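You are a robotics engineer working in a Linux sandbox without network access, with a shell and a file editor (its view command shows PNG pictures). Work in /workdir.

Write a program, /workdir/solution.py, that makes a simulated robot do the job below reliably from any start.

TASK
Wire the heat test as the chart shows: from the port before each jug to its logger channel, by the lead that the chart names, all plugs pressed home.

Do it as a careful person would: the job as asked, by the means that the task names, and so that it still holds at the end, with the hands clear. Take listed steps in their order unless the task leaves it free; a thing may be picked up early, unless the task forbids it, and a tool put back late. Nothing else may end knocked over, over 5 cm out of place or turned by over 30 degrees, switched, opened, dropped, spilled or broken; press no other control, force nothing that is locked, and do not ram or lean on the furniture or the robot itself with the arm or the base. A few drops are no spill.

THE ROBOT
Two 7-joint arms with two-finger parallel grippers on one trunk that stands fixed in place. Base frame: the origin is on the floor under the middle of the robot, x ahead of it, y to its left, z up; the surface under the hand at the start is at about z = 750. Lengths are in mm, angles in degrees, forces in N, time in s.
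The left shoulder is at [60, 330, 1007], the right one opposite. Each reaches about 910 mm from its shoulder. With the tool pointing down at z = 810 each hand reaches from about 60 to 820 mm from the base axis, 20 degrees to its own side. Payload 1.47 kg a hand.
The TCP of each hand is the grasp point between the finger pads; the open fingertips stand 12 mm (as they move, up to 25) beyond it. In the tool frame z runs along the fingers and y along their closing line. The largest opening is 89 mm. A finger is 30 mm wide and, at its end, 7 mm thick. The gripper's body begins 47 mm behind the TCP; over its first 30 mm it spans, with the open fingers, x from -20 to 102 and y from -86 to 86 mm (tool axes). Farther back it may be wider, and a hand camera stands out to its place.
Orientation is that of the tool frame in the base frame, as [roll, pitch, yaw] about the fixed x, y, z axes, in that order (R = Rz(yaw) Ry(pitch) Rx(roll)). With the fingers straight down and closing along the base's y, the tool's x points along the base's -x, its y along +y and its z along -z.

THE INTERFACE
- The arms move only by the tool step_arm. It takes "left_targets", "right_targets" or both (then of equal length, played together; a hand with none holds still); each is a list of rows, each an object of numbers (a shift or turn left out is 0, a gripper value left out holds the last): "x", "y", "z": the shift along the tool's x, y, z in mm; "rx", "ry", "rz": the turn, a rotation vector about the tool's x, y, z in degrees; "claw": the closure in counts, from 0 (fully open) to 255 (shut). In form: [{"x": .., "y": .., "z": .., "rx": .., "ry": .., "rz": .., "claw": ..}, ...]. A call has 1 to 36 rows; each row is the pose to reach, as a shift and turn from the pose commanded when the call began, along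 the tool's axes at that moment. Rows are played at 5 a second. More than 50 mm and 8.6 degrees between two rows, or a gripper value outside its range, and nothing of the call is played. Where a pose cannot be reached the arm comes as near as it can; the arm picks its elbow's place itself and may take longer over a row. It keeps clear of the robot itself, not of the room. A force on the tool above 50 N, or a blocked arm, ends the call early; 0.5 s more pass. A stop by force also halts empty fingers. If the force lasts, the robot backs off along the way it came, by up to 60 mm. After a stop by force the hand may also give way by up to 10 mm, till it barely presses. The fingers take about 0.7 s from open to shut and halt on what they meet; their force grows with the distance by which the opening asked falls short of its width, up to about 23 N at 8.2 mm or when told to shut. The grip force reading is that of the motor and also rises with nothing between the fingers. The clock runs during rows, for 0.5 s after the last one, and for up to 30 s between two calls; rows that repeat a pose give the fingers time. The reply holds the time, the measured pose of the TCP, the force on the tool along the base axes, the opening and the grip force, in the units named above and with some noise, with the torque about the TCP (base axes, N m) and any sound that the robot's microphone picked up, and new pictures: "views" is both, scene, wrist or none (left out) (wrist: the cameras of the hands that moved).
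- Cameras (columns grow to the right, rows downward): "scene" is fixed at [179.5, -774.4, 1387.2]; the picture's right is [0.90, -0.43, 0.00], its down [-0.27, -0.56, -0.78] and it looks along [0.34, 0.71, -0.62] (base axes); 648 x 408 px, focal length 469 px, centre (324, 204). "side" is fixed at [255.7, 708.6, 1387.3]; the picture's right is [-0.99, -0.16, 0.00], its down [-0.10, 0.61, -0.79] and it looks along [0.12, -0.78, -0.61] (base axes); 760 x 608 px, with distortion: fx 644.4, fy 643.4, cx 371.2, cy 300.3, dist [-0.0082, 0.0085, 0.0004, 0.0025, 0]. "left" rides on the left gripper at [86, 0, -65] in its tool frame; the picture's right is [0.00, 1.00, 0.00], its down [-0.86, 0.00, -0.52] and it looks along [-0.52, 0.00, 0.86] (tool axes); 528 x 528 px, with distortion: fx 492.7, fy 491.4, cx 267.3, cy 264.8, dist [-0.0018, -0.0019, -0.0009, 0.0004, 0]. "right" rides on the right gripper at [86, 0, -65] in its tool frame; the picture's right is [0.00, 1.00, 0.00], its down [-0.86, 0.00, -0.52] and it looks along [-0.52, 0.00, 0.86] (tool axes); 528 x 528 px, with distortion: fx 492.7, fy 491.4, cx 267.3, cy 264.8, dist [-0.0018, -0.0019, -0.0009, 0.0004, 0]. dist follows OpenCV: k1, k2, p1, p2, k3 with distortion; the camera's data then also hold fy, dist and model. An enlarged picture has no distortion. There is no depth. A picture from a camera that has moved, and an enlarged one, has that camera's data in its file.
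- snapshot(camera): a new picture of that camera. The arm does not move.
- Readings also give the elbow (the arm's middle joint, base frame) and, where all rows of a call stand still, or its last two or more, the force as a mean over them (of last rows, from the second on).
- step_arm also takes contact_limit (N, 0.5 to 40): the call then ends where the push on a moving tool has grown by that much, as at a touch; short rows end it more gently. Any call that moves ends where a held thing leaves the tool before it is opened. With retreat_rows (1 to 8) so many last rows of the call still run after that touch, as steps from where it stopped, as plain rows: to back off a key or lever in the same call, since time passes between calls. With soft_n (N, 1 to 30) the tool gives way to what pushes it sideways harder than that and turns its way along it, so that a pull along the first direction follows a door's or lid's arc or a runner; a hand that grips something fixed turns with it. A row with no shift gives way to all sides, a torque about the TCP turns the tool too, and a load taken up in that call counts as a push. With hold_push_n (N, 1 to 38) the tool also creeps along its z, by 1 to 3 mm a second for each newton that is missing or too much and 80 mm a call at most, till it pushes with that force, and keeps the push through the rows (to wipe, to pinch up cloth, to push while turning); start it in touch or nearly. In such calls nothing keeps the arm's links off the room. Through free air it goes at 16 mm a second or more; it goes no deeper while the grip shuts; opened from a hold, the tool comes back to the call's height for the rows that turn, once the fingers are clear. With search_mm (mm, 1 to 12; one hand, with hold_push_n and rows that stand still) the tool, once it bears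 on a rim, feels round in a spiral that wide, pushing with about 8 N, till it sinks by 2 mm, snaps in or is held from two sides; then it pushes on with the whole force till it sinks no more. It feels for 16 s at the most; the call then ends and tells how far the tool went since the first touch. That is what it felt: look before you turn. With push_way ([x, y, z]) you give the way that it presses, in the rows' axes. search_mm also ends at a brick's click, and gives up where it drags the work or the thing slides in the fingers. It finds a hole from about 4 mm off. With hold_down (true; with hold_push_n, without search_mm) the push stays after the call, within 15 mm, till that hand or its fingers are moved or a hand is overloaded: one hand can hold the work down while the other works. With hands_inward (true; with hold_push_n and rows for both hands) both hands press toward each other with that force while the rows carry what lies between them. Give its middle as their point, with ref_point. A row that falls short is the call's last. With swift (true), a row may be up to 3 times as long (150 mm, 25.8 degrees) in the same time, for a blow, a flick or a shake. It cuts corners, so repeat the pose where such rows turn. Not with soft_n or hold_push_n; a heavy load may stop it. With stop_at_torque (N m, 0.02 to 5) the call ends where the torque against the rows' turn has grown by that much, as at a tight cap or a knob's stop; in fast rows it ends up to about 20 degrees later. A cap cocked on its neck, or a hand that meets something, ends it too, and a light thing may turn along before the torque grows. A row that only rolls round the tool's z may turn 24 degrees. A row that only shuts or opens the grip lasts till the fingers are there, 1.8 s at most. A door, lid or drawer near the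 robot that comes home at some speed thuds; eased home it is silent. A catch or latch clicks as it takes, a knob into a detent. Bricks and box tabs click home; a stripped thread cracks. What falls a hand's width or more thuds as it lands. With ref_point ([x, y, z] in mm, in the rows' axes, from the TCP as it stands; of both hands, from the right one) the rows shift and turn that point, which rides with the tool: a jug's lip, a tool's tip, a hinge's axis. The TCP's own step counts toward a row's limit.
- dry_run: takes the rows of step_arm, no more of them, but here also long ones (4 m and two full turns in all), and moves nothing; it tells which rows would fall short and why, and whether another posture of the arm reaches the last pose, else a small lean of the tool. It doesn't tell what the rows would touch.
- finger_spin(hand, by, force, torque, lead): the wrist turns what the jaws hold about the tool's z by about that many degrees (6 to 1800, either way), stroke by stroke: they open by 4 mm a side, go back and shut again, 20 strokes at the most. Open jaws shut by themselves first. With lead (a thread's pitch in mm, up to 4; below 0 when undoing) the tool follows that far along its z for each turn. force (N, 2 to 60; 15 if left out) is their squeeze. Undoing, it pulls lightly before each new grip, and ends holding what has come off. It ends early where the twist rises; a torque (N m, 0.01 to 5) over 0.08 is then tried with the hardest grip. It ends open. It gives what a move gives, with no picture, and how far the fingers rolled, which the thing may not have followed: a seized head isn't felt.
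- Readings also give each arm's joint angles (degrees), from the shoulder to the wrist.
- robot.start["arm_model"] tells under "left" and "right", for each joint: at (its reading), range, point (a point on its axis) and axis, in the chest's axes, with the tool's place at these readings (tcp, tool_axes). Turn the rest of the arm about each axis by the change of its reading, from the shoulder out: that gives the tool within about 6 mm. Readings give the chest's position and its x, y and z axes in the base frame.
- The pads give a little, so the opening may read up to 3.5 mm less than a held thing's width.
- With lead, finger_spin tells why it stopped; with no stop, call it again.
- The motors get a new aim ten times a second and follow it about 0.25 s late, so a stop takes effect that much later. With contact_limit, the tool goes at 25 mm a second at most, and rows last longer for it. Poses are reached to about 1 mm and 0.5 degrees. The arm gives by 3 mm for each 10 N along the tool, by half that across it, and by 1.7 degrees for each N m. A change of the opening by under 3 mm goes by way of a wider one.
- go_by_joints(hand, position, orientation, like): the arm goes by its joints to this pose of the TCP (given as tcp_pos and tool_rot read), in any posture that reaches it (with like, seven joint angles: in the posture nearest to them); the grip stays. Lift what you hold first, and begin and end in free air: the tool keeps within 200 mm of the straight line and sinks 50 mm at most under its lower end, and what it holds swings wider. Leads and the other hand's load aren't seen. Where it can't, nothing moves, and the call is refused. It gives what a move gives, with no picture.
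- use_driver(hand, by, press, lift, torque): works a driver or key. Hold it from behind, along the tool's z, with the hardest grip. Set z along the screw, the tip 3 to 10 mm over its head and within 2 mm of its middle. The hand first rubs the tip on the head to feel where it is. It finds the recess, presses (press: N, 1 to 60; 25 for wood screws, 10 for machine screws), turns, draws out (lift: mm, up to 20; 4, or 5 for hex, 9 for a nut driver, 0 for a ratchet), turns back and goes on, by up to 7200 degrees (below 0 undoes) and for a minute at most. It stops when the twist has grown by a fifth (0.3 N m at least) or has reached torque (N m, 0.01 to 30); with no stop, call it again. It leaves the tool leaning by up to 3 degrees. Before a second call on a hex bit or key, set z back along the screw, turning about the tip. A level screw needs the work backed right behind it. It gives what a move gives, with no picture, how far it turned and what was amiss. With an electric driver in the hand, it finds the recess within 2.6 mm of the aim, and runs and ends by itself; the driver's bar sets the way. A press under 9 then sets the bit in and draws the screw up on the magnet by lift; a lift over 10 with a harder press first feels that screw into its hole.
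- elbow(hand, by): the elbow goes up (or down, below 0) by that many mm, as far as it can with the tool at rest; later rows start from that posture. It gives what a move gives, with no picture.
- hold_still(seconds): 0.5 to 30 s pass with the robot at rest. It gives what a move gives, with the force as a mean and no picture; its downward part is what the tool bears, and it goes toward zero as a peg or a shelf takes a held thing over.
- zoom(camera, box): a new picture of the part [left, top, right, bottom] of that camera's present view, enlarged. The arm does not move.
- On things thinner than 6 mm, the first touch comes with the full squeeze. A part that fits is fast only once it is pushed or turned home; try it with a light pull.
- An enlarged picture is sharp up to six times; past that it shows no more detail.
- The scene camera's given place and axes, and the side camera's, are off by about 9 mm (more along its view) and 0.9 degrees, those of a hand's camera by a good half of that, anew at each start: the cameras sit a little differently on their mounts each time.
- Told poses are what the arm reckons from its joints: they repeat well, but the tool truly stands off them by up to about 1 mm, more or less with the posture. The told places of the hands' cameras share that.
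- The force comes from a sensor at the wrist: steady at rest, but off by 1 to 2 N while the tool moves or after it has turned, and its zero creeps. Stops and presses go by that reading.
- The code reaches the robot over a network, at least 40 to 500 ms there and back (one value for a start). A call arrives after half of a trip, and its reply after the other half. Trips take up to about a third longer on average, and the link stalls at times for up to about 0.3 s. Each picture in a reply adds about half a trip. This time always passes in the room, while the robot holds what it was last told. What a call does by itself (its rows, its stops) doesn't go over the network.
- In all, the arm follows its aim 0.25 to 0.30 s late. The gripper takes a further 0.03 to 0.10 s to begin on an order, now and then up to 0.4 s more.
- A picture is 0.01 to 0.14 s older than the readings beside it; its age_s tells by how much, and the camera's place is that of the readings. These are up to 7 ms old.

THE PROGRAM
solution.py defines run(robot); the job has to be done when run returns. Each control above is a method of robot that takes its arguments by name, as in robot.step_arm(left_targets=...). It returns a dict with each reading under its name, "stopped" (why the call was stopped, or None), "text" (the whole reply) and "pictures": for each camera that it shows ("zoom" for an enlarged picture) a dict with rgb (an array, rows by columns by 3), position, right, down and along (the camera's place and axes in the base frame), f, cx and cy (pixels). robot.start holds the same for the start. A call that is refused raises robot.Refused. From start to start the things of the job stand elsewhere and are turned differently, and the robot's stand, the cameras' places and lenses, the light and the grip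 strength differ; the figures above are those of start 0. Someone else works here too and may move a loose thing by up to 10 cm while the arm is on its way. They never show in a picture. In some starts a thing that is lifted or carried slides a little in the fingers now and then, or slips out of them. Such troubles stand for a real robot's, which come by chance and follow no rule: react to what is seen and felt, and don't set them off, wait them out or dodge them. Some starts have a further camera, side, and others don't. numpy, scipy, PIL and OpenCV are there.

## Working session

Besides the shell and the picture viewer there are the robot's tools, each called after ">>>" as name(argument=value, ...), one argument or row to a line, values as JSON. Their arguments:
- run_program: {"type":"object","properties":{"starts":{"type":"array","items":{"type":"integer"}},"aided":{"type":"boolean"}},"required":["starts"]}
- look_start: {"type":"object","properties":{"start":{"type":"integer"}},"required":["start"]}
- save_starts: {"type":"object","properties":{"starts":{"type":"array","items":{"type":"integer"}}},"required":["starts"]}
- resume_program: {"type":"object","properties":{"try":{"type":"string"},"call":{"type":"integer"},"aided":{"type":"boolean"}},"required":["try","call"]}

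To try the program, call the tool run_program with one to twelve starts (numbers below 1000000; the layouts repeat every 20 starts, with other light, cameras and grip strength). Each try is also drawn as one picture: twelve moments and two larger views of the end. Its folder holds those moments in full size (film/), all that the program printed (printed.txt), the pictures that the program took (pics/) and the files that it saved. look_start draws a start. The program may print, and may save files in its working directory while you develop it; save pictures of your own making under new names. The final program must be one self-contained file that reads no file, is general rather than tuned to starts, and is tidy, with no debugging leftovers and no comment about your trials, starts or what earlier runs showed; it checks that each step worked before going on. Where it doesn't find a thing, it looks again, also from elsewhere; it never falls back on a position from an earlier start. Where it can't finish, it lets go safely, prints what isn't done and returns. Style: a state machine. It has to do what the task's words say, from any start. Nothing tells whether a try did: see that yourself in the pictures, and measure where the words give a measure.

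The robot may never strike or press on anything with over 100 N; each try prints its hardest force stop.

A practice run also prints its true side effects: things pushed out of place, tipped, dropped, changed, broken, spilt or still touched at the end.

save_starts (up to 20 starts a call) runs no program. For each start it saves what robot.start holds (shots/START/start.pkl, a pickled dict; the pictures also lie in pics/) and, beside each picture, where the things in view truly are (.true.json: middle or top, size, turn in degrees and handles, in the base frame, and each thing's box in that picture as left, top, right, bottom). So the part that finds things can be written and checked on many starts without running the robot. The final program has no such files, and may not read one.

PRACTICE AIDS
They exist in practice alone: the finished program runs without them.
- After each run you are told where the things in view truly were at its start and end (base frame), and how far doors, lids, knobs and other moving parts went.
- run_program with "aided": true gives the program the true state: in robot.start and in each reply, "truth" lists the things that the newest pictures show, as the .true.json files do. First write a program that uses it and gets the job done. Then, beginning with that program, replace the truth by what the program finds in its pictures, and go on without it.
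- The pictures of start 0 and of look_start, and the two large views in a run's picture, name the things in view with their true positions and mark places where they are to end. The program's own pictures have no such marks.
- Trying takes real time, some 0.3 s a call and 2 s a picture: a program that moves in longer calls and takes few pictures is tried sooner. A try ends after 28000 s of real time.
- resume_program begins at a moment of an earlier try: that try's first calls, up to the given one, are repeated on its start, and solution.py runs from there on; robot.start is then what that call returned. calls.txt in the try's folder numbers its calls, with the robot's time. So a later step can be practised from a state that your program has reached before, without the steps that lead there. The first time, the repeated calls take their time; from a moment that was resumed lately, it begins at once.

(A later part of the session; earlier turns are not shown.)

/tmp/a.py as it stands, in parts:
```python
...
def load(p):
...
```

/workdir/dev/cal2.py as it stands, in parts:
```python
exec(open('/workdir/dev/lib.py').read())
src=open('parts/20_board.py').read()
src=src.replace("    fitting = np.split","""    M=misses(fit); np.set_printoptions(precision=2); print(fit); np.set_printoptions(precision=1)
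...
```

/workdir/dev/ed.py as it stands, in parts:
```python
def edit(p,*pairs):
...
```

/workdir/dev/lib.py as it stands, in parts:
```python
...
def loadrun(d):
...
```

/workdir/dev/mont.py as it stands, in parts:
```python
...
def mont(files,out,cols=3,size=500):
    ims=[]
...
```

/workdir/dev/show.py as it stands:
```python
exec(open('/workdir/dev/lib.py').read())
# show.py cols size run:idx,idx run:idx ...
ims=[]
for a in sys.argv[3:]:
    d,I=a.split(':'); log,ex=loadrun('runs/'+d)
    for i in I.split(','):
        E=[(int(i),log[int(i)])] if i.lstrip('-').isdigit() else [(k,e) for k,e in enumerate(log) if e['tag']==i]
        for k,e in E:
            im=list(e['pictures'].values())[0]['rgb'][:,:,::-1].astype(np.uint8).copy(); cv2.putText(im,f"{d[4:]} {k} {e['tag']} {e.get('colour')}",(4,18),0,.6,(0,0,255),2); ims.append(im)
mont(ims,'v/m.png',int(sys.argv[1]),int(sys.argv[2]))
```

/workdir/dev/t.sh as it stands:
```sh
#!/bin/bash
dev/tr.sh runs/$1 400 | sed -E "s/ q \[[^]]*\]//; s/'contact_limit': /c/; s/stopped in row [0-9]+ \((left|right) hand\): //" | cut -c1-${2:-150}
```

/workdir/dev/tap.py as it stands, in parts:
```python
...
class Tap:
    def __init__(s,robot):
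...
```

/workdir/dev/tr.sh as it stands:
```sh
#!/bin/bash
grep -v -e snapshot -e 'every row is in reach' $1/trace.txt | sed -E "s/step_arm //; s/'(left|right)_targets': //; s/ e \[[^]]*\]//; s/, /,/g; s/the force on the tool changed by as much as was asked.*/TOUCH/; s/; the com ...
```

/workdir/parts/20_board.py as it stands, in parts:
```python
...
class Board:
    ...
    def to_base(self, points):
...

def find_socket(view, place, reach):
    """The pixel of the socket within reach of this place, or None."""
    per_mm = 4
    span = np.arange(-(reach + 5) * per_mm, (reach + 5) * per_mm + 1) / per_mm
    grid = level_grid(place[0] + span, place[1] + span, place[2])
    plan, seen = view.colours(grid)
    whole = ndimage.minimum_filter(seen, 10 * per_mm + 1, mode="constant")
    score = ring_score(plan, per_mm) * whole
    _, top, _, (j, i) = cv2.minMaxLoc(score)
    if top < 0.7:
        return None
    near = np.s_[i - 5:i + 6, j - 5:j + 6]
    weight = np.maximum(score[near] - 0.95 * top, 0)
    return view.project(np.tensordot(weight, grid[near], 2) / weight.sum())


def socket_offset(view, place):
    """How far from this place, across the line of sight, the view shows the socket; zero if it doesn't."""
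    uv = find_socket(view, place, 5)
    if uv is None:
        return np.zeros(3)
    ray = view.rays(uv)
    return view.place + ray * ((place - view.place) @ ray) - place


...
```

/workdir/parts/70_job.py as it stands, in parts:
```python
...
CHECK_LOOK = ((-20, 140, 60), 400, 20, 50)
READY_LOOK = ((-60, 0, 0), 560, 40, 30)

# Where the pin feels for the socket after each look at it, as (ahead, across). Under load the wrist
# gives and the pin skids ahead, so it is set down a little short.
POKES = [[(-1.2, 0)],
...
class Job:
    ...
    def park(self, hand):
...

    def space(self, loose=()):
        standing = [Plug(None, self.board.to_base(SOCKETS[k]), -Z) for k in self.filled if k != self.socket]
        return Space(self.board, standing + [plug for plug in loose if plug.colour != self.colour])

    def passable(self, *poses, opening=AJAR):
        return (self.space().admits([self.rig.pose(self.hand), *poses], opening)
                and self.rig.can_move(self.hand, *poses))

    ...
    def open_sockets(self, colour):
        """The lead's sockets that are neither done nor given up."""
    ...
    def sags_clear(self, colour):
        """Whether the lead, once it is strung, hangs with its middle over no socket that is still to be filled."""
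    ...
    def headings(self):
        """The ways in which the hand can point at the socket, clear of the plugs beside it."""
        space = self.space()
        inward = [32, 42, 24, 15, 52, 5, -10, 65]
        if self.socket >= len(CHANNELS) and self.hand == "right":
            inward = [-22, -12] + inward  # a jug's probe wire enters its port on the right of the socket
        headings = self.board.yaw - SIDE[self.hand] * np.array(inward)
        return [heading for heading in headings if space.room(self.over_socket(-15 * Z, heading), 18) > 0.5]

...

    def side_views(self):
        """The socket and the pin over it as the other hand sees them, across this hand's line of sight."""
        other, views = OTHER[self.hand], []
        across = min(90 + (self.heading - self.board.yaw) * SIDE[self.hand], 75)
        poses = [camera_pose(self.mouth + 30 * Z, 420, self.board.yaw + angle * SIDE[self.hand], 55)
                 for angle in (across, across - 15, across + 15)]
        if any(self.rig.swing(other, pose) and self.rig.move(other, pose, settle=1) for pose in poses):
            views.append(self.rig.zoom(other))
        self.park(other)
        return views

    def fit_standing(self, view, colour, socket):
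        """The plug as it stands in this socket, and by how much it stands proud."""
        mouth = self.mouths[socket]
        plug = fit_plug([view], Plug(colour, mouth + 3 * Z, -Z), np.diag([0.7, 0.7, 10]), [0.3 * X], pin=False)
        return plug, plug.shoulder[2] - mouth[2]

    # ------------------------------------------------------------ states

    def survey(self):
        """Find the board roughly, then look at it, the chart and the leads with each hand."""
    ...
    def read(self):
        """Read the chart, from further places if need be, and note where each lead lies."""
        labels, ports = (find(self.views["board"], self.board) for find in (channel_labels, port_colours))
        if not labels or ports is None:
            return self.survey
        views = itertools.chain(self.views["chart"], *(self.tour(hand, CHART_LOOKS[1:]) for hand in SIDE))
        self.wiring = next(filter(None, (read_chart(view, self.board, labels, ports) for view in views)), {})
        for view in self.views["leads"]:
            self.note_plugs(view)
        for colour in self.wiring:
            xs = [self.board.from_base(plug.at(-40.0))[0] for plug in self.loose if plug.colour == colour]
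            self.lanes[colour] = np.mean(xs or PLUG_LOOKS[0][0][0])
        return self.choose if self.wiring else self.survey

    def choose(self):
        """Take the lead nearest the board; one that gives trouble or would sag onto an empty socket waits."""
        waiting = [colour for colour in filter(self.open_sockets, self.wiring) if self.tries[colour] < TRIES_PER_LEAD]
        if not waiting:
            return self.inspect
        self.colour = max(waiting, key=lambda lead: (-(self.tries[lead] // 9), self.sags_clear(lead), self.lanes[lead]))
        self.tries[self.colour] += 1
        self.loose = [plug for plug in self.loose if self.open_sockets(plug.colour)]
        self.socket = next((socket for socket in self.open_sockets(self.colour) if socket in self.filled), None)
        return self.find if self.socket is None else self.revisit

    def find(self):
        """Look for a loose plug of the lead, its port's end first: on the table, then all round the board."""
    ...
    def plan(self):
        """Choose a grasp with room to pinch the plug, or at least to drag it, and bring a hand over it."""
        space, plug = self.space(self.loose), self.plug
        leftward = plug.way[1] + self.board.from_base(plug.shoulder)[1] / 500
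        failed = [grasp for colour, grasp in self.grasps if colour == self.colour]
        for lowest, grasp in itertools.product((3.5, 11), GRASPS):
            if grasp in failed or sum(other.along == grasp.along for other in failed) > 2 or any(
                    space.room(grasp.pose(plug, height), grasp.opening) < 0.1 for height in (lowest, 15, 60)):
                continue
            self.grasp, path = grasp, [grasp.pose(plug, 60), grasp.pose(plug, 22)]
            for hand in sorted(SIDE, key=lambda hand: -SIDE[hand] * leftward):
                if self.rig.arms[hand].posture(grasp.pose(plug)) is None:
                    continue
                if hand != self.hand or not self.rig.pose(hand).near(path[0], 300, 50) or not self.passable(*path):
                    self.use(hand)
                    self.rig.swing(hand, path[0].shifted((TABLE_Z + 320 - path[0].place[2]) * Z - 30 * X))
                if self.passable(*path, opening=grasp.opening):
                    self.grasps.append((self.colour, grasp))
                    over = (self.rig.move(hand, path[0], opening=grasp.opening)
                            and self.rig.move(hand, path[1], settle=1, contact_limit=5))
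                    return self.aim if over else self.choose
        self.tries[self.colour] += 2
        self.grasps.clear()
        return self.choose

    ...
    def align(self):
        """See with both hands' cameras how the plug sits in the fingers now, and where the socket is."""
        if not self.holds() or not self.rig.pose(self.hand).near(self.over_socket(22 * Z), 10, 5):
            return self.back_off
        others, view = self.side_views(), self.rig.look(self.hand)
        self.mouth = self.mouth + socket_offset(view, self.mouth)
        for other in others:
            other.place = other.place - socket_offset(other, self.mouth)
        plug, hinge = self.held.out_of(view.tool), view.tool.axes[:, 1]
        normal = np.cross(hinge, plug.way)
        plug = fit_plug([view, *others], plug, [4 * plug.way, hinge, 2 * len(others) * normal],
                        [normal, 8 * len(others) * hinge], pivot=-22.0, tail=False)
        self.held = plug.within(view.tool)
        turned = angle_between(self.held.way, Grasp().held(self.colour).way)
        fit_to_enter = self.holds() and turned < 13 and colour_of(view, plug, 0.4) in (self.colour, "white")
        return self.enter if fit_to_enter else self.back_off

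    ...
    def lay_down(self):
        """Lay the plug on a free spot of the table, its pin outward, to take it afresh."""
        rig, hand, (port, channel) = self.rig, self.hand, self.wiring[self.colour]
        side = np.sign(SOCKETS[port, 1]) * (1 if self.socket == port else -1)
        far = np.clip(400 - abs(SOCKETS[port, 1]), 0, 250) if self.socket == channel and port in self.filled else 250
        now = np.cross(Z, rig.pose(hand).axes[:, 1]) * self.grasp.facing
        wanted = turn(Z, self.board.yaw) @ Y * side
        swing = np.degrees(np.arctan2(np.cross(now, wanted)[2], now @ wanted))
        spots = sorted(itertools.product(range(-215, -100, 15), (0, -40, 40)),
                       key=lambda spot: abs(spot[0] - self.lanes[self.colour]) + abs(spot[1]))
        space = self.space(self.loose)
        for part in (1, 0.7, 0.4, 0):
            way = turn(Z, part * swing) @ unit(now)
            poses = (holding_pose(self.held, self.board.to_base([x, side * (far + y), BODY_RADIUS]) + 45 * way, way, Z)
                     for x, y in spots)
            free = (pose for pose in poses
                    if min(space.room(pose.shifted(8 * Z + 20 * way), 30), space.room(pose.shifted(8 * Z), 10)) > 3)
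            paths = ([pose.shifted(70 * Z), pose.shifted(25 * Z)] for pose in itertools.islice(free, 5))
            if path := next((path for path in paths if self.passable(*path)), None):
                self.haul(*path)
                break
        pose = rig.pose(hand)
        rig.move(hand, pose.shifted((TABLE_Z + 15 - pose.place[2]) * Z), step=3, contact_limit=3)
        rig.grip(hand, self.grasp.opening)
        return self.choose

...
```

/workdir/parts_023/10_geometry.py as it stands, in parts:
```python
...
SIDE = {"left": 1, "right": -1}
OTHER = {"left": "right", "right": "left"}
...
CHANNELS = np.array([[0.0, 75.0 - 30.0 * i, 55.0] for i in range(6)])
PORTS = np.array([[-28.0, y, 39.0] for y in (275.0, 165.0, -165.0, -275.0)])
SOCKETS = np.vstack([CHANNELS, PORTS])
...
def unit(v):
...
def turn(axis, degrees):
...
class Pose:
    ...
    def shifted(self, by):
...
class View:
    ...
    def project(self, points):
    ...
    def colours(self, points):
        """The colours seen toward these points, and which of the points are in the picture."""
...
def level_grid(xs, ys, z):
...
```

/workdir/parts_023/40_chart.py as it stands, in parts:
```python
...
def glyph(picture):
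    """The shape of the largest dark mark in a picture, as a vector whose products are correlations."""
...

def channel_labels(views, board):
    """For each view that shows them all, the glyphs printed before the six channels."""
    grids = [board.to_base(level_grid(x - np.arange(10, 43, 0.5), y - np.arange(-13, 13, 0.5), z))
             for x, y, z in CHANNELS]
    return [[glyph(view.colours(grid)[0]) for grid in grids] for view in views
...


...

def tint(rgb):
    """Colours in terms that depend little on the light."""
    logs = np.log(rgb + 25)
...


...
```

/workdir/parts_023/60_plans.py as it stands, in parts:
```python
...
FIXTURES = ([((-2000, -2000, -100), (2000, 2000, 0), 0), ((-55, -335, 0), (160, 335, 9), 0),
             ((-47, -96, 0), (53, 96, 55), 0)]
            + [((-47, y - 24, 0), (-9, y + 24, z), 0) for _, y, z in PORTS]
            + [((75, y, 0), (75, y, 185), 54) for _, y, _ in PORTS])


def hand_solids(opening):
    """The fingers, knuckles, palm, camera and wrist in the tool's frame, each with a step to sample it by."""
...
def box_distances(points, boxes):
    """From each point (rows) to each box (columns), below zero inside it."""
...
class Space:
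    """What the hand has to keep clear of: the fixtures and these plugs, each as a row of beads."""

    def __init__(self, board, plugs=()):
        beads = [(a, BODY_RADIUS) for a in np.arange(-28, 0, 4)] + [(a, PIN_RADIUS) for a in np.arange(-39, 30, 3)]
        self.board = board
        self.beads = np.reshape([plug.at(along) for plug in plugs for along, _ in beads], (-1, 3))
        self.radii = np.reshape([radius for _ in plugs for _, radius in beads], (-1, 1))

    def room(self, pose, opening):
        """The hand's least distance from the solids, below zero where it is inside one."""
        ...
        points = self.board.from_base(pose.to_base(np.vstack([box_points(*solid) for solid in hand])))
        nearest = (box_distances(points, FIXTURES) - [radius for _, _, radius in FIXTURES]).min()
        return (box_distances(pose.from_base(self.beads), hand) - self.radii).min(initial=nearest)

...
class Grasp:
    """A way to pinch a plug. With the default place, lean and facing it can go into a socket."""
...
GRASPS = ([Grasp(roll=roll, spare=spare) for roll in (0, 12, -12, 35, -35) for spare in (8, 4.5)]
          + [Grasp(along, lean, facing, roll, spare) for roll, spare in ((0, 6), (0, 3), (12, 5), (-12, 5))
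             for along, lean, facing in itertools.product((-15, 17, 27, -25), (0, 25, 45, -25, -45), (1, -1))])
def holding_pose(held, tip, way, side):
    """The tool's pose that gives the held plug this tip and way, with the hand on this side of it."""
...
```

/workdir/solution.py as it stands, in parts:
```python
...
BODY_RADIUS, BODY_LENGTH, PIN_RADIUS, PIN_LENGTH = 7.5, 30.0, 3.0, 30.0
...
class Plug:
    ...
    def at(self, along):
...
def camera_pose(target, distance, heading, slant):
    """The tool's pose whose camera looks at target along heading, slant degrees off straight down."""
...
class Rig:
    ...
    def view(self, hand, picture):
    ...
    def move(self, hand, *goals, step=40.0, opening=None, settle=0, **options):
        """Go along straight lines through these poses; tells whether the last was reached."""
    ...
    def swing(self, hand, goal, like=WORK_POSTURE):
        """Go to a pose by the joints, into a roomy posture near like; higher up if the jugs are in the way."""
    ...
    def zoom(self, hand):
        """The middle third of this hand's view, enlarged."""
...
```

View /workdir/v/m.png

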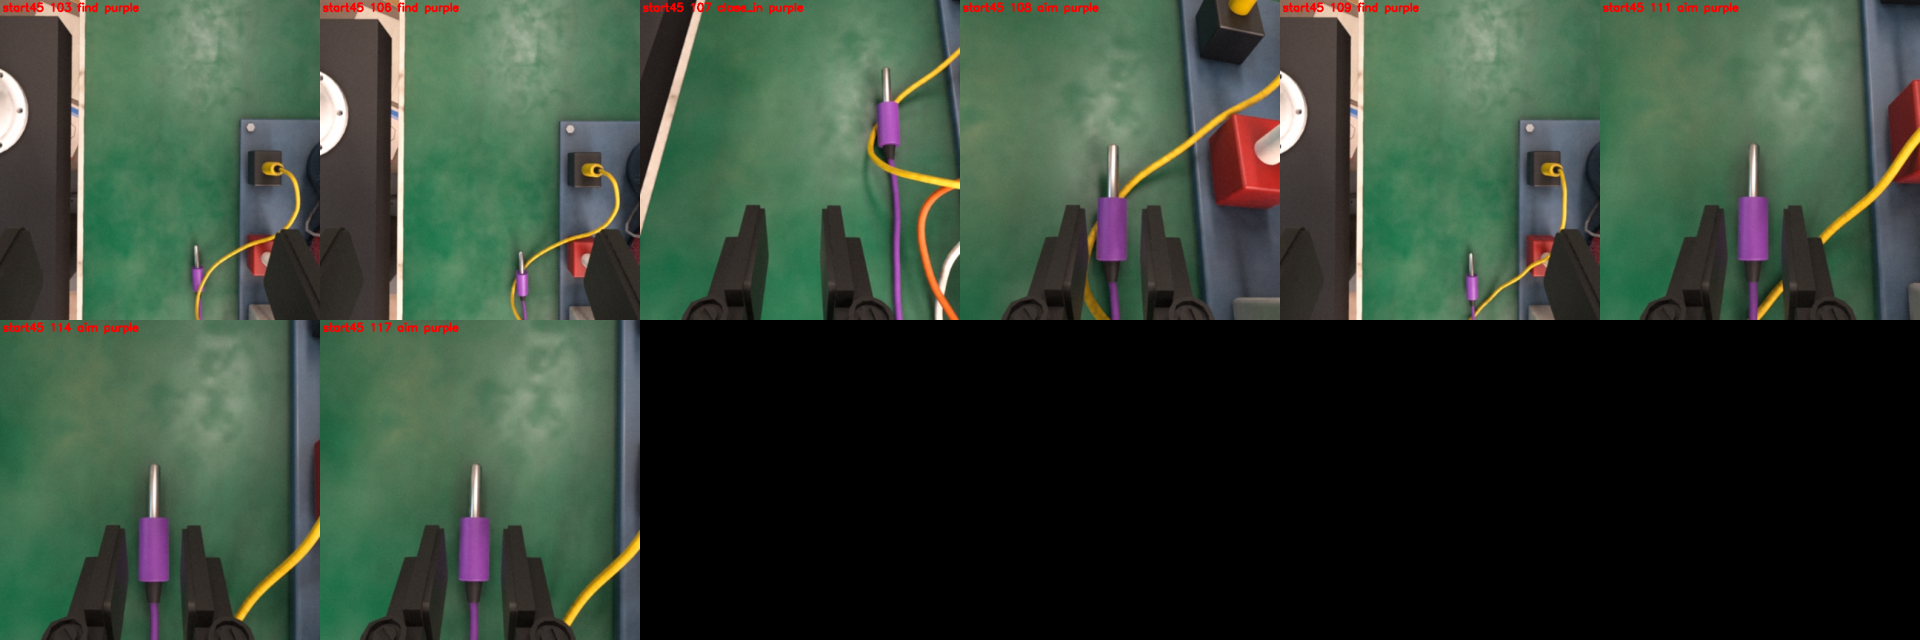

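```bash
cd /workdir; dev/t.sh 025_start52 230 | grep -v ' fit ' | awk '/== close_in/{n++} n>=1' | sed -n 1,34p; python3 dev/show.py 6 320 025_start52:10,11,12,13,14,15; ls runs/025_start52/film; grep -h "rip" runs/02[0135]_*/trace.txt | grep -v go_by | sed -E "s/ q \[[^]]*\]//; s/ e \[[^]]*\]//" | cut -c1-200 | head -20
```

```text
== close_in purple right 9 
44 right {8} t 82.0 [476.1,-75.1,852.1] [179.6,-42.2,-85.5] F [0.1,0.0,0.1] w 22.8 
== plan purple right 9 
48 right {3} t 84.9 [417.1,-145.6,838.2] [-179.7,-44.7,-86.4] F [-0.1,0.3,0.5] w 22.8 
49 right {2,c5} t 87.4 [416.3,-145.1,799.6] [-179.8,-45.3,-86.4] F [-0.2,-0.2,-0.2] w 22.8 
== aim purple right 9 
== pinch purple right 9 
51 right {9,c3} t 90.2 [417.7,-147.0,791.2] [-179.3,-44.3,-87.4] F [-0.2,0.4,-0.1] w 22.8 ['stops so far: 1,the hardest at 50 N','the force on the tool passed its limit at 50 N (the readings are from after the stop)']
52 right {1} t 91.5 [417.9,-147.3,791.5] [-179.4,-44.4,-87.4] F [0.0,0.0,-0.3] w 15.6 ['stops so far: 1,the hardest at 50 N']
53 right {11,c3} t 93.1 [417.6,-146.6,788.6] [-179.5,-44.4,-87.4] F [0.2,-0.1,0.0] w 16.0 ['stops so far: 1,the hardest at 50 N',"TOUCH
== drag purple right 9 
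54 right {9,c8} t 95.7 [397.3,-147.2,792.9] [-178.7,-45.0,-87.9] F [0.2,-0.4,4.5] w 16.0 ['stops so far: 1,the hardest at 50 N',"TOUCH
== back_off purple right 9 
55 right {1} t 97.3 [397.2,-147.1,793.1] [-178.6,-45.0,-87.9] F [0.1,0.3,-0.1] w 22.8 ['stops so far: 1,the hardest at 50 N']
== choose purple right 9 
== find purple right None 
56 right {6,c12.0} t 107.6 [398.9,-149.5,1027.0] [-179.3,-44.5,-87.4] F [-0.2,-0.4,-0.2] w 22.8 ['heard: rip','stops so far: 1,the hardest at 50 N']
57 go_by_joints right {} t 109.1 [357.7,-161.4,1049.8] [-179.7,-31.1,-90.1] F [0.0,0.1,0.1] w 22.8 ['stops so far: 1,the hardest at 50 N']
59 right {2} t 110.6 [357.6,-161.2,1049.8] [179.9,-31.1,-89.9] F [-0.2,0.1,0.1] w 88.7 ['stops so far: 1,the hardest at 50 N']
== close_in purple right 9 
62 right {8} t 116.9 [475.8,-75.7,853.5] [179.9,-41.7,-85.4] F [-0.2,0.4,0.1] w 23.5 ['stops so far: 1,the hardest at 50 N']
== plan purple right 9 
66 right {3} t 119.7 [416.8,-146.0,837.9] [179.9,-44.9,-85.9] F [0.3,0.0,0.1] w 19.7 ['stops so far: 1,the hardest at 50 N']
67 right {2,c5} t 122.3 [417.7,-145.5,800.3] [179.8,-45.0,-85.9] F [-0.4,-0.3,-0.1] w 19.7 ['stops so far: 1,the hardest at 50 N']
== aim purple right 9 Grasp(along=-15.5,lean=45.0,facing=1,roll=0,spare=4.5)
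== pinch purple right 9 
69 right {10,c3} t 125.8 [416.4,-145.9,783.8] [179.8,-45.0,-85.4] F [0.2,0.3,-0.2] w 19.7 ['stops so far: 1,the hardest at 50 N']
70 right {1} t 126.8 [416.2,-145.0,784.0] [179.8,-45.0,-84.9] F [0.2,0.3,-0.3] w 16.3 ['stops so far: 1,the hardest at 50 N']
71 right {6,c3} t 128.9 [416.2,-145.9,778.5] [-179.5,-45.0,-85.9] F [0.2,-0.4,0.5] w 16.3 ['stops so far: 1,the hardest at 50 N',"TOUCH
72 right {1} t 130.1 [416.1,-145.9,778.5] [-179.5,-45.0,-85.8] F [-0.2,-0.3,0.3] w 15.0 ['stops so far: 1,the hardest at 50 N']
== lift purple right 9 
73 right {4,c12.0} t 133.3 [415.3,-131.3,828.7] [-179.5,-45.0,-85.8] F [0.0,-0.1,-0.3] w 15.0 ['stops so far: 1,the hardest at 50 N']
== carry purple right 9 
75 right {22,c12.0} t 142.0 [459.0,-194.2,900.0] [179.9,45.1,172.6] F [-0.4,-0.1,0.1] w 15.0 ['stops so far: 1,the hardest at 50 N']
00_0s.png
01_26s.png
02_75s.png
03_108s.png
04_142s.png
05_184s.png
06_261s.png
07_324s.png
08_407s.png
09_510s.png
10_668s.png
11_785s.png
51 step_arm right {'right_targets': 1} t 68.7 [379.8, -147.6, 793.6] [-180.0, -44.8, -89.0] F [0.3, 0.1, -0.1] w 15.6 ['heard: rip']
== regrip white right 4 
== regrip white right 4 
== regrip white left 7 
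184 step_arm right {'right_targets': 5} t 316.8 [456.2, -148.5, 801.6] [-179.7, -44.8, -90.8] F [0.7, 0.0, 1.6] w 19.2 ['heard: rip']
== regrip yellow left 1 
== regrip yellow left 1 
== regrip yellow left 1 
== regrip yellow left 1 
== regrip yellow left 1 
== regrip yellow left 1 
== regrip yellow left 1 
== regrip yellow left 1 
== regrip yellow left 1 
== regrip orange right 8 
== regrip orange left 0 
== regrip purple right 9 
== regrip purple left 3 
== regrip yellow left 6 
51 step_arm right {'right_targets': 10, 'contact_limit': 3} t 70.6 [380.0, -147.5, 786.5] [-179.6, -44.9, -90.3] F [0.1, -0.1, 0.1] w 22.8 ['heard: rip', "stopped in row 10 (right hand): the force on 
```

View /workdir/v/m.png

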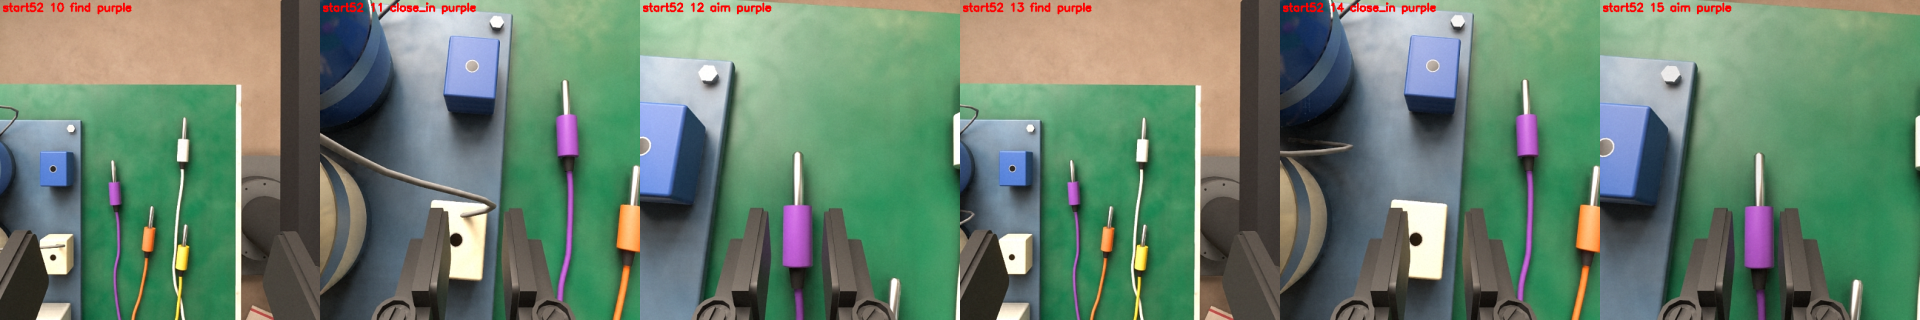

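```bash
cd /workdir; cat > dev/rips.py <<'E'
import glob,re,sys,pickle,numpy as np
n=0
for d in sorted(sum((glob.glob('runs/'+a+'*') for a in sys.argv[1:]),[])):
    try: L=open(d+'/trace.txt').read().splitlines(); o=pickle.load(open(d+'/log.pkl','rb'))[1]['board'][0]
    except Exception: continue
    n+=1; st=''; early=0
    for l in L:
        if l.startswith('=='): st=l[3:]
        elif re.search(r"heard:[^']*rip",l):
            m=re.search(r" t ([\d.]+) \[([^]]*)\] \[([^]]*)\]",l)
            if float(m[1])>45: print(d[5:],'early',early,st[:28],'t',m[1],np.round(np.array(eval(m[2]))-o),np.round(eval(m[3]))[1:])
            else: early+=len(re.findall(r'\brip',l))
print(n)
E
python3 dev/rips.py 01 02; python3 - <<'E'
exec(open('/workdir/dev/lib.py').read())
ims=[]
for r in ('025_start52','025_start48','025_start56'):
    log,ex=loadrun('runs/'+r); B=Board(*ex['boards']['right'])
    for i in (6,7,8,9):
        v=log[i]['view']; im=cv2.resize(v.rgb[:,:,::-1].astype(np.uint8),None,fx=2,fy=2)
        for p in [(-28,-180,39),(-28,-180,60),(-28,-180,80),(-28,-180,100)]:
            u=v.project(B.to_base(p))*2; cv2.circle(im,(int(u[0]),int(u[1])),3,(0,0,255),-1)
        u=np.clip((v.project(B.to_base((-10,-180,80)))*2).astype(int),220,1056-220); ims.append(im[u[1]-220:u[1]+220,u[0]-220:u[0]+220])
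mont(ims,'v/m.png',6,320)
E
```

```text
010_start1 early 3 press orange right 8  t 288.9 [ -47. -176.   91.] [  45. -148.]
010_start14 early 3 find orange right None  t 249.7 [-254. -633.  304.] [ -21. -120.]
010_start7 early 3 pinch purple right 9  t 75.2 [ -88. -226.   28.] [-45. -90.]
011_start1 early 3 press orange right 8  t 306.8 [ -47. -176.   73.] [  46. -148.]
011_start11 early 3 press orange right 8  t 211.5 [ -45. -177.   88.] [  46. -147.]
011_start15 early 3 release orange right 8  t 126.5 [-210. -126.  418.] [  -1. -140.]
011_start17 early 2 find orange right None  t 223.9 [-159.  241.  300.] [-31.  90.]
011_start18 early 3 press orange right 8  t 251.9 [ -45. -176.   87.] [  45. -148.]
011_start19 early 3 release orange right 8  t 502.3 [ -46. -177.   70.] [  46. -148.]
016_start1 early 3 find orange right None  t 204.1 [-256. -682.  302.] [ -21. -120.]
016_start10 early 3 press orange right 8  t 211.3 [ -45. -175.   82.] [  45. -148.]
016_start13 early 3 press orange right 8  t 1090.6 [ -44. -178.   91.] [  45. -148.]
016_start16 early 3 press orange right 8  t 181.0 [ -45. -176.   81.] [  45. -148.]
016_start18 early 3 release orange right 8  t 344.0 [ -47. -175.   67.] [  46. -148.]
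016_start2 early 3 press orange right 8  t 293.7 [ -51. -174.   67.] [  46. -147.]
016_start4 early 3 press orange right 8  t 222.1 [ -46. -177.   67.] [  46. -148.]
016_start6 early 3 find orange right None  t 203.3 [-153. -580.  302.] [ -21. -120.]
017_start11 early 3 press orange right 8  t 240.8 [ -46. -177.   92.] [  45. -147.]
017_start2 early 3 press orange right 8  t 284.2 [ -45. -176.   70.] [  46. -149.]
018_start0 early 3 press orange right 8  t 334.1 [ -47. -176.   68.] [  52. -147.]
018_start3 early 2 find orange right None  t 261.1 [-138. -249.  281.] [ -0. -90.]
018_start5 early 3 withdraw orange right 8  t 245.5 [ -73. -193.  218.] [  45. -148.]
018_start9 early 3 withdraw orange right 8  t 263.7 [ -73. -193.  222.] [  50. -148.]
019_start17 early 2 press orange right 8  t 266.0 [ -46. -176.   83.] [  47. -148.]
019_start5 early 3 carry purple right 9  t 88.4 [ -44. -286.  124.] [  45. -148.]
020_start27 early 3 pinch purple right 9  t 68.7 [ -87. -228.   44.] [-45. -89.]
020_start32 early 3 plan purple right 9  t 316.8 [ -61. -230.   52.] [-45. -91.]
021_start27 early 3 pinch purple right 9  t 70.6 [ -87. -228.   37.] [-45. -90.]
021_start32 early 3 align purple right 9  t 288.1 [-154.  571.  301.] [-21. 120.]
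023_start45 early 3 carry purple right 9  t 96.1 [ -46. -286.  124.] [  45. -148.]
023_start47 early 3 pinch purple right 9  t 85.0 [ -88. -226.   38.] [-45. -90.]
023_start57 early 3 press orange right 8  t 332.0 [ -46. -179.   91.] [  47. -148.]
025_start41 early 3 withdraw orange right 8  t 659.0 [-212. -123.  420.] [  -1. -139.]
025_start45 early 3 lift purple right 9  t 97.4 [ -81. -237.   78.] [-45. -90.]
025_start52 early 3 find purple right None  t 107.6 [-117. -230.  278.] [-44. -87.]
63
```

View /workdir/v/m.png

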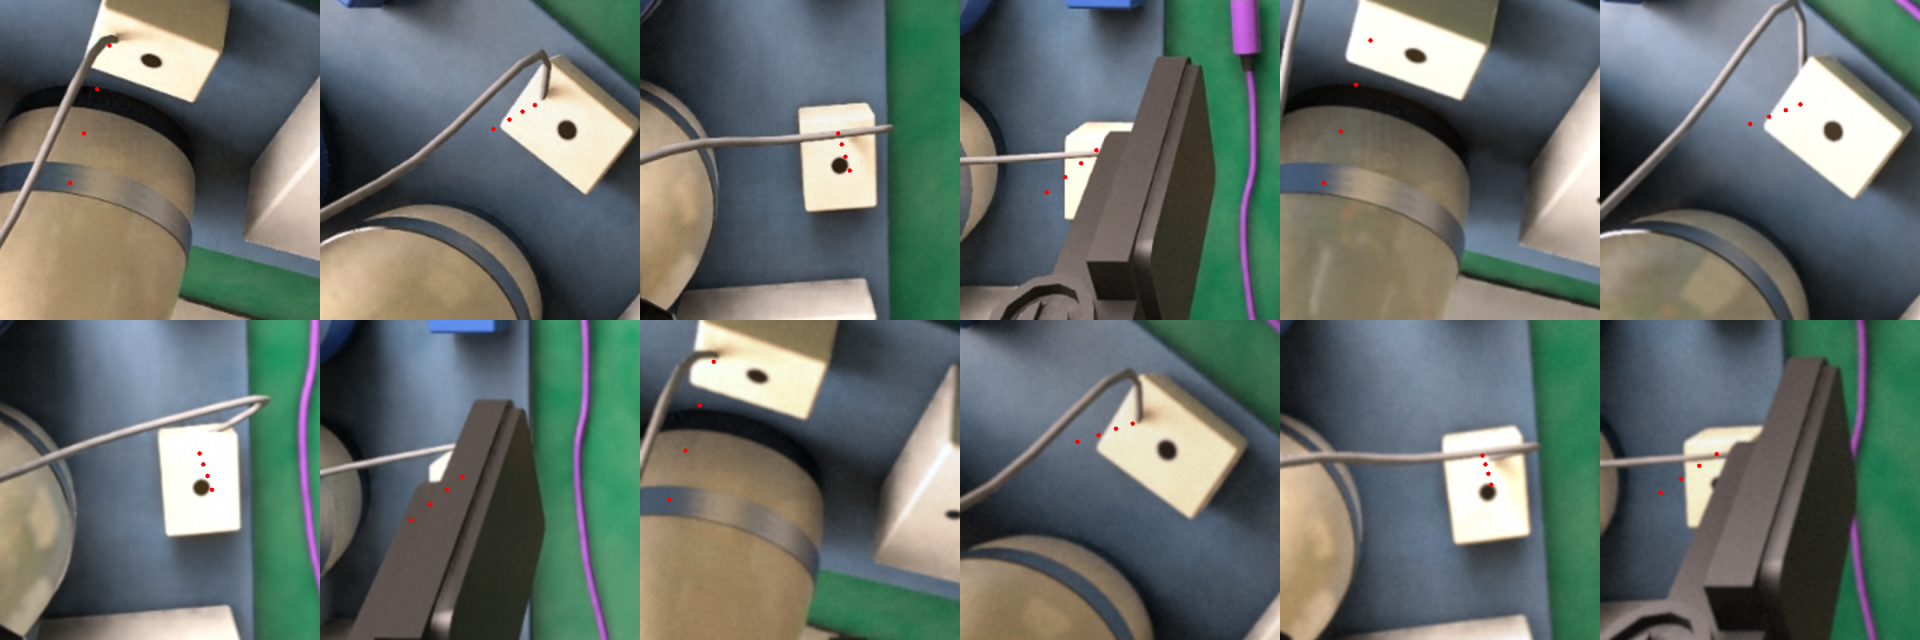

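```bash
cd /workdir; cat > /tmp/e.py <<'E'
exec(open('dev/ed.py').read())
edit('parts/20_board.py',
('''def find_socket(view, place, reach):''','''def find_socket(view, place, reach, needed=0.7):'''),
('''    if top < 0.7:
        return None
    near''','''    if top < needed:
        return None
    near'''),
('''    uv = find_socket(view, place, 5)
''','''    uv = find_socket(view, place, 6, needed=0.5)
'''))
edit('parts/40_chart.py',
(('def channel_labels','def tint'),'''def channel_labels(views, boards):
    """For each view that shows them all, the glyphs printed before the six channels."""
    grids = [level_grid(x - np.arange(10, 43, 0.5), y - np.arange(-13, 13, 0.5), z) for x, y, z in CHANNELS]
    samples = [view.colours(boards[view.hand].to_base(grids)) for view in views]
    return [[glyph(label) for label in labels] for labels, seen in samples if seen.all()]


def port_colours(views, boards):
    """The colour of each port, which is that of its jug, or None if one isn't seen."""
    ring = turn(np.arange(0, 360, 20.0)[:, None] * Z, 1) @ (9 * X)
    seen = [[view.colours(boards[view.hand].to_base(port + ring))[0] for view in views
             if find_socket(view, boards[view.hand].to_base(port), 3) is not None] for port in PORTS]
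    return np.array([np.median(np.vstack(colours), 0) for colours in seen]) if all(seen) else None


'''))
edit('parts/60_plans.py',
('''            + [((75, y, 0), (75, y, 185), 54) for _, y, _ in PORTS])
''','''            + [((75, y, 0), (75, y, 185), 54) for _, y, _ in PORTS])
# Each jug's probe wire comes into its port from the front, on the right of the socket.
PROBE_WIRES = [((-55, y - 20, z), (-28, y - 12, z + 23), 0) for _, y, z in PORTS]
'''),
('''    def __init__(self, board, plugs=()):''','''    def __init__(self, board, plugs=(), fixtures=FIXTURES):'''),
('''        self.board = board
''','''        self.board, self.fixtures = board, fixtures
'''),
('''(box_distances(points, FIXTURES) - [radius for _, _, radius in FIXTURES])''','''(box_distances(points, self.fixtures) - [radius for _, _, radius in self.fixtures])'''))
edit('parts/70_job.py',
(('    def space(self, loose=()):','    def passable'),'''    def space(self, on_table=False):
        """What is in the hand's way; for work on the table that includes the probe wires and other loose plugs."""
        standing = [Plug(None, self.board.to_base(SOCKETS[k]), -Z) for k in self.filled if k != self.socket]
        if not on_table:
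            return Space(self.board, standing)
        loose = [plug for plug in self.loose if plug.colour != self.colour]
        return Space(self.board, standing + loose, FIXTURES + PROBE_WIRES)

'''),
(('    def side_views(self):','    def fit_standing'),'''    def side_views(self):
        """The socket and the pin over it as the other hand sees them, across this hand's line of sight.

        Gives one view at most, shifted so that both hands agree on the socket's place.
        """
        other, views = OTHER[self.hand], []
        mouth = self.boards[other].to_base(SOCKETS[self.socket])
        across = min(90 + (self.heading - self.board.yaw) * SIDE[self.hand], 75)
        for aside, slant in np.roll(SIDE_LOOKS, -self.tries["looks at the socket"], 0):
            pose = camera_pose(mouth + 30 * Z, 420, self.board.yaw + (across + aside) * SIDE[self.hand], slant)
            if self.rig.swing(other, pose) and self.rig.move(other, pose, settle=1):
                views = [self.rig.zoom(other)]
                offset = socket_offset(views[0], mouth)
                views[0].place += self.mouth - mouth - offset
                if offset.any():
                    break
        self.park(other)
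        return views

'''),
('''        for other in others:
            other.place = other.place - socket_offset(other, self.mouth)
''',''),
('''READY_LOOK = ((-60, 0, 0), 560, 40, 30)
''','''READY_LOOK = ((-60, 0, 0), 560, 40, 30)
# Where glare or a cable hides a socket from the side, it is looked at with another of these headings and slants.
SIDE_LOOKS = [(0, 55), (15, 55), (-18, 47)]
'''),
('''(find(self.views["board"], self.board) for''','''(find(self.views["board"], self.boards) for'''),
('''        self.colour = max(waiting, key=lambda lead: (-(self.tries[lead] // 9), self.sags_clear(lead), self.lanes[lead]))''',
'''        self.colour = min(waiting, key=lambda colour: (self.tries[colour] // 9, len(self.open_sockets(colour)),
                                                       not self.sags_clear(colour), -self.lanes[colour]))'''),
('''        """Take the lead nearest the board; one that gives trouble or would sag onto an empty socket waits."""''',
'''        """Go on with a lead, or take the one nearest the board. One that gives trouble or sags badly waits."""'''),
('''space, plug = self.space(self.loose), self.plug''','''space, plug = self.space(on_table=True), self.plug'''),
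('''itertools.product((3.5, 11), GRASPS)''','''itertools.product((4.5, 11), GRASPS)'''),
(('        spots = sorted(itertools.product(range(-215','            paths = ('),'''        spots = sorted(itertools.product(range(-220, -110, 8), (0, -40, 40)),
                       key=lambda spot: abs(spot[0] - self.lanes[self.colour]) + abs(spot[1]))
        space = self.space(on_table=True)
        for part in (1, 0.7, 0.4, 0):
            way = turn(Z, part * swing) @ unit(now)
            plugs = (Plug(None, self.board.to_base([x, side * (far + y), BODY_RADIUS]) + 15 * way, way)
                     for x, y in spots)
            poses = (holding_pose(self.held, plug.at(PIN_LENGTH), way, Z) for plug in plugs
                     if part < 1 or space.room(Grasp().pose(plug, 6), 30) > 5)
            free = (pose for pose in poses
                    if min(space.room(pose.shifted(8 * Z + 20 * way), 30), space.room(pose.shifted(8 * Z), 10)) > 3)
'''),
('''            inward = [-22, -12] + inward  # a jug's probe wire enters its port on the right of the socket''',
'''            inward = [-22] + sorted(inward)  # away from the probe wire'''))
E
python3 /tmp/e.py && cat parts/*.py dev/tap.py > solution.py && python3 -c "import solution" && awk 'length>120' parts/*.py; grep -n "self.place" parts/10_geometry.py | head -20
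```

```text
65:        return Pose(self.place + by, self.axes)
68:        return np.asarray(points) @ self.axes.T + self.place
71:        return (np.asarray(points) - self.place) @ self.axes
74:        shift, spin = goal.place - self.place, turn_between(self.axes, goal.axes)
76:        return [Pose(self.place + shift * k / count, self.axes @ turn(spin, k / count))
84:        return (np.linalg.norm(self.place - other.place) < mm
103:        self.place, self.axes = self.told.place, self.told.axes
107:        self.place = self.told.place + self.told.axes @ mount[:3]
117:        local = (np.asarray(points) - self.place) @ self.axes
```

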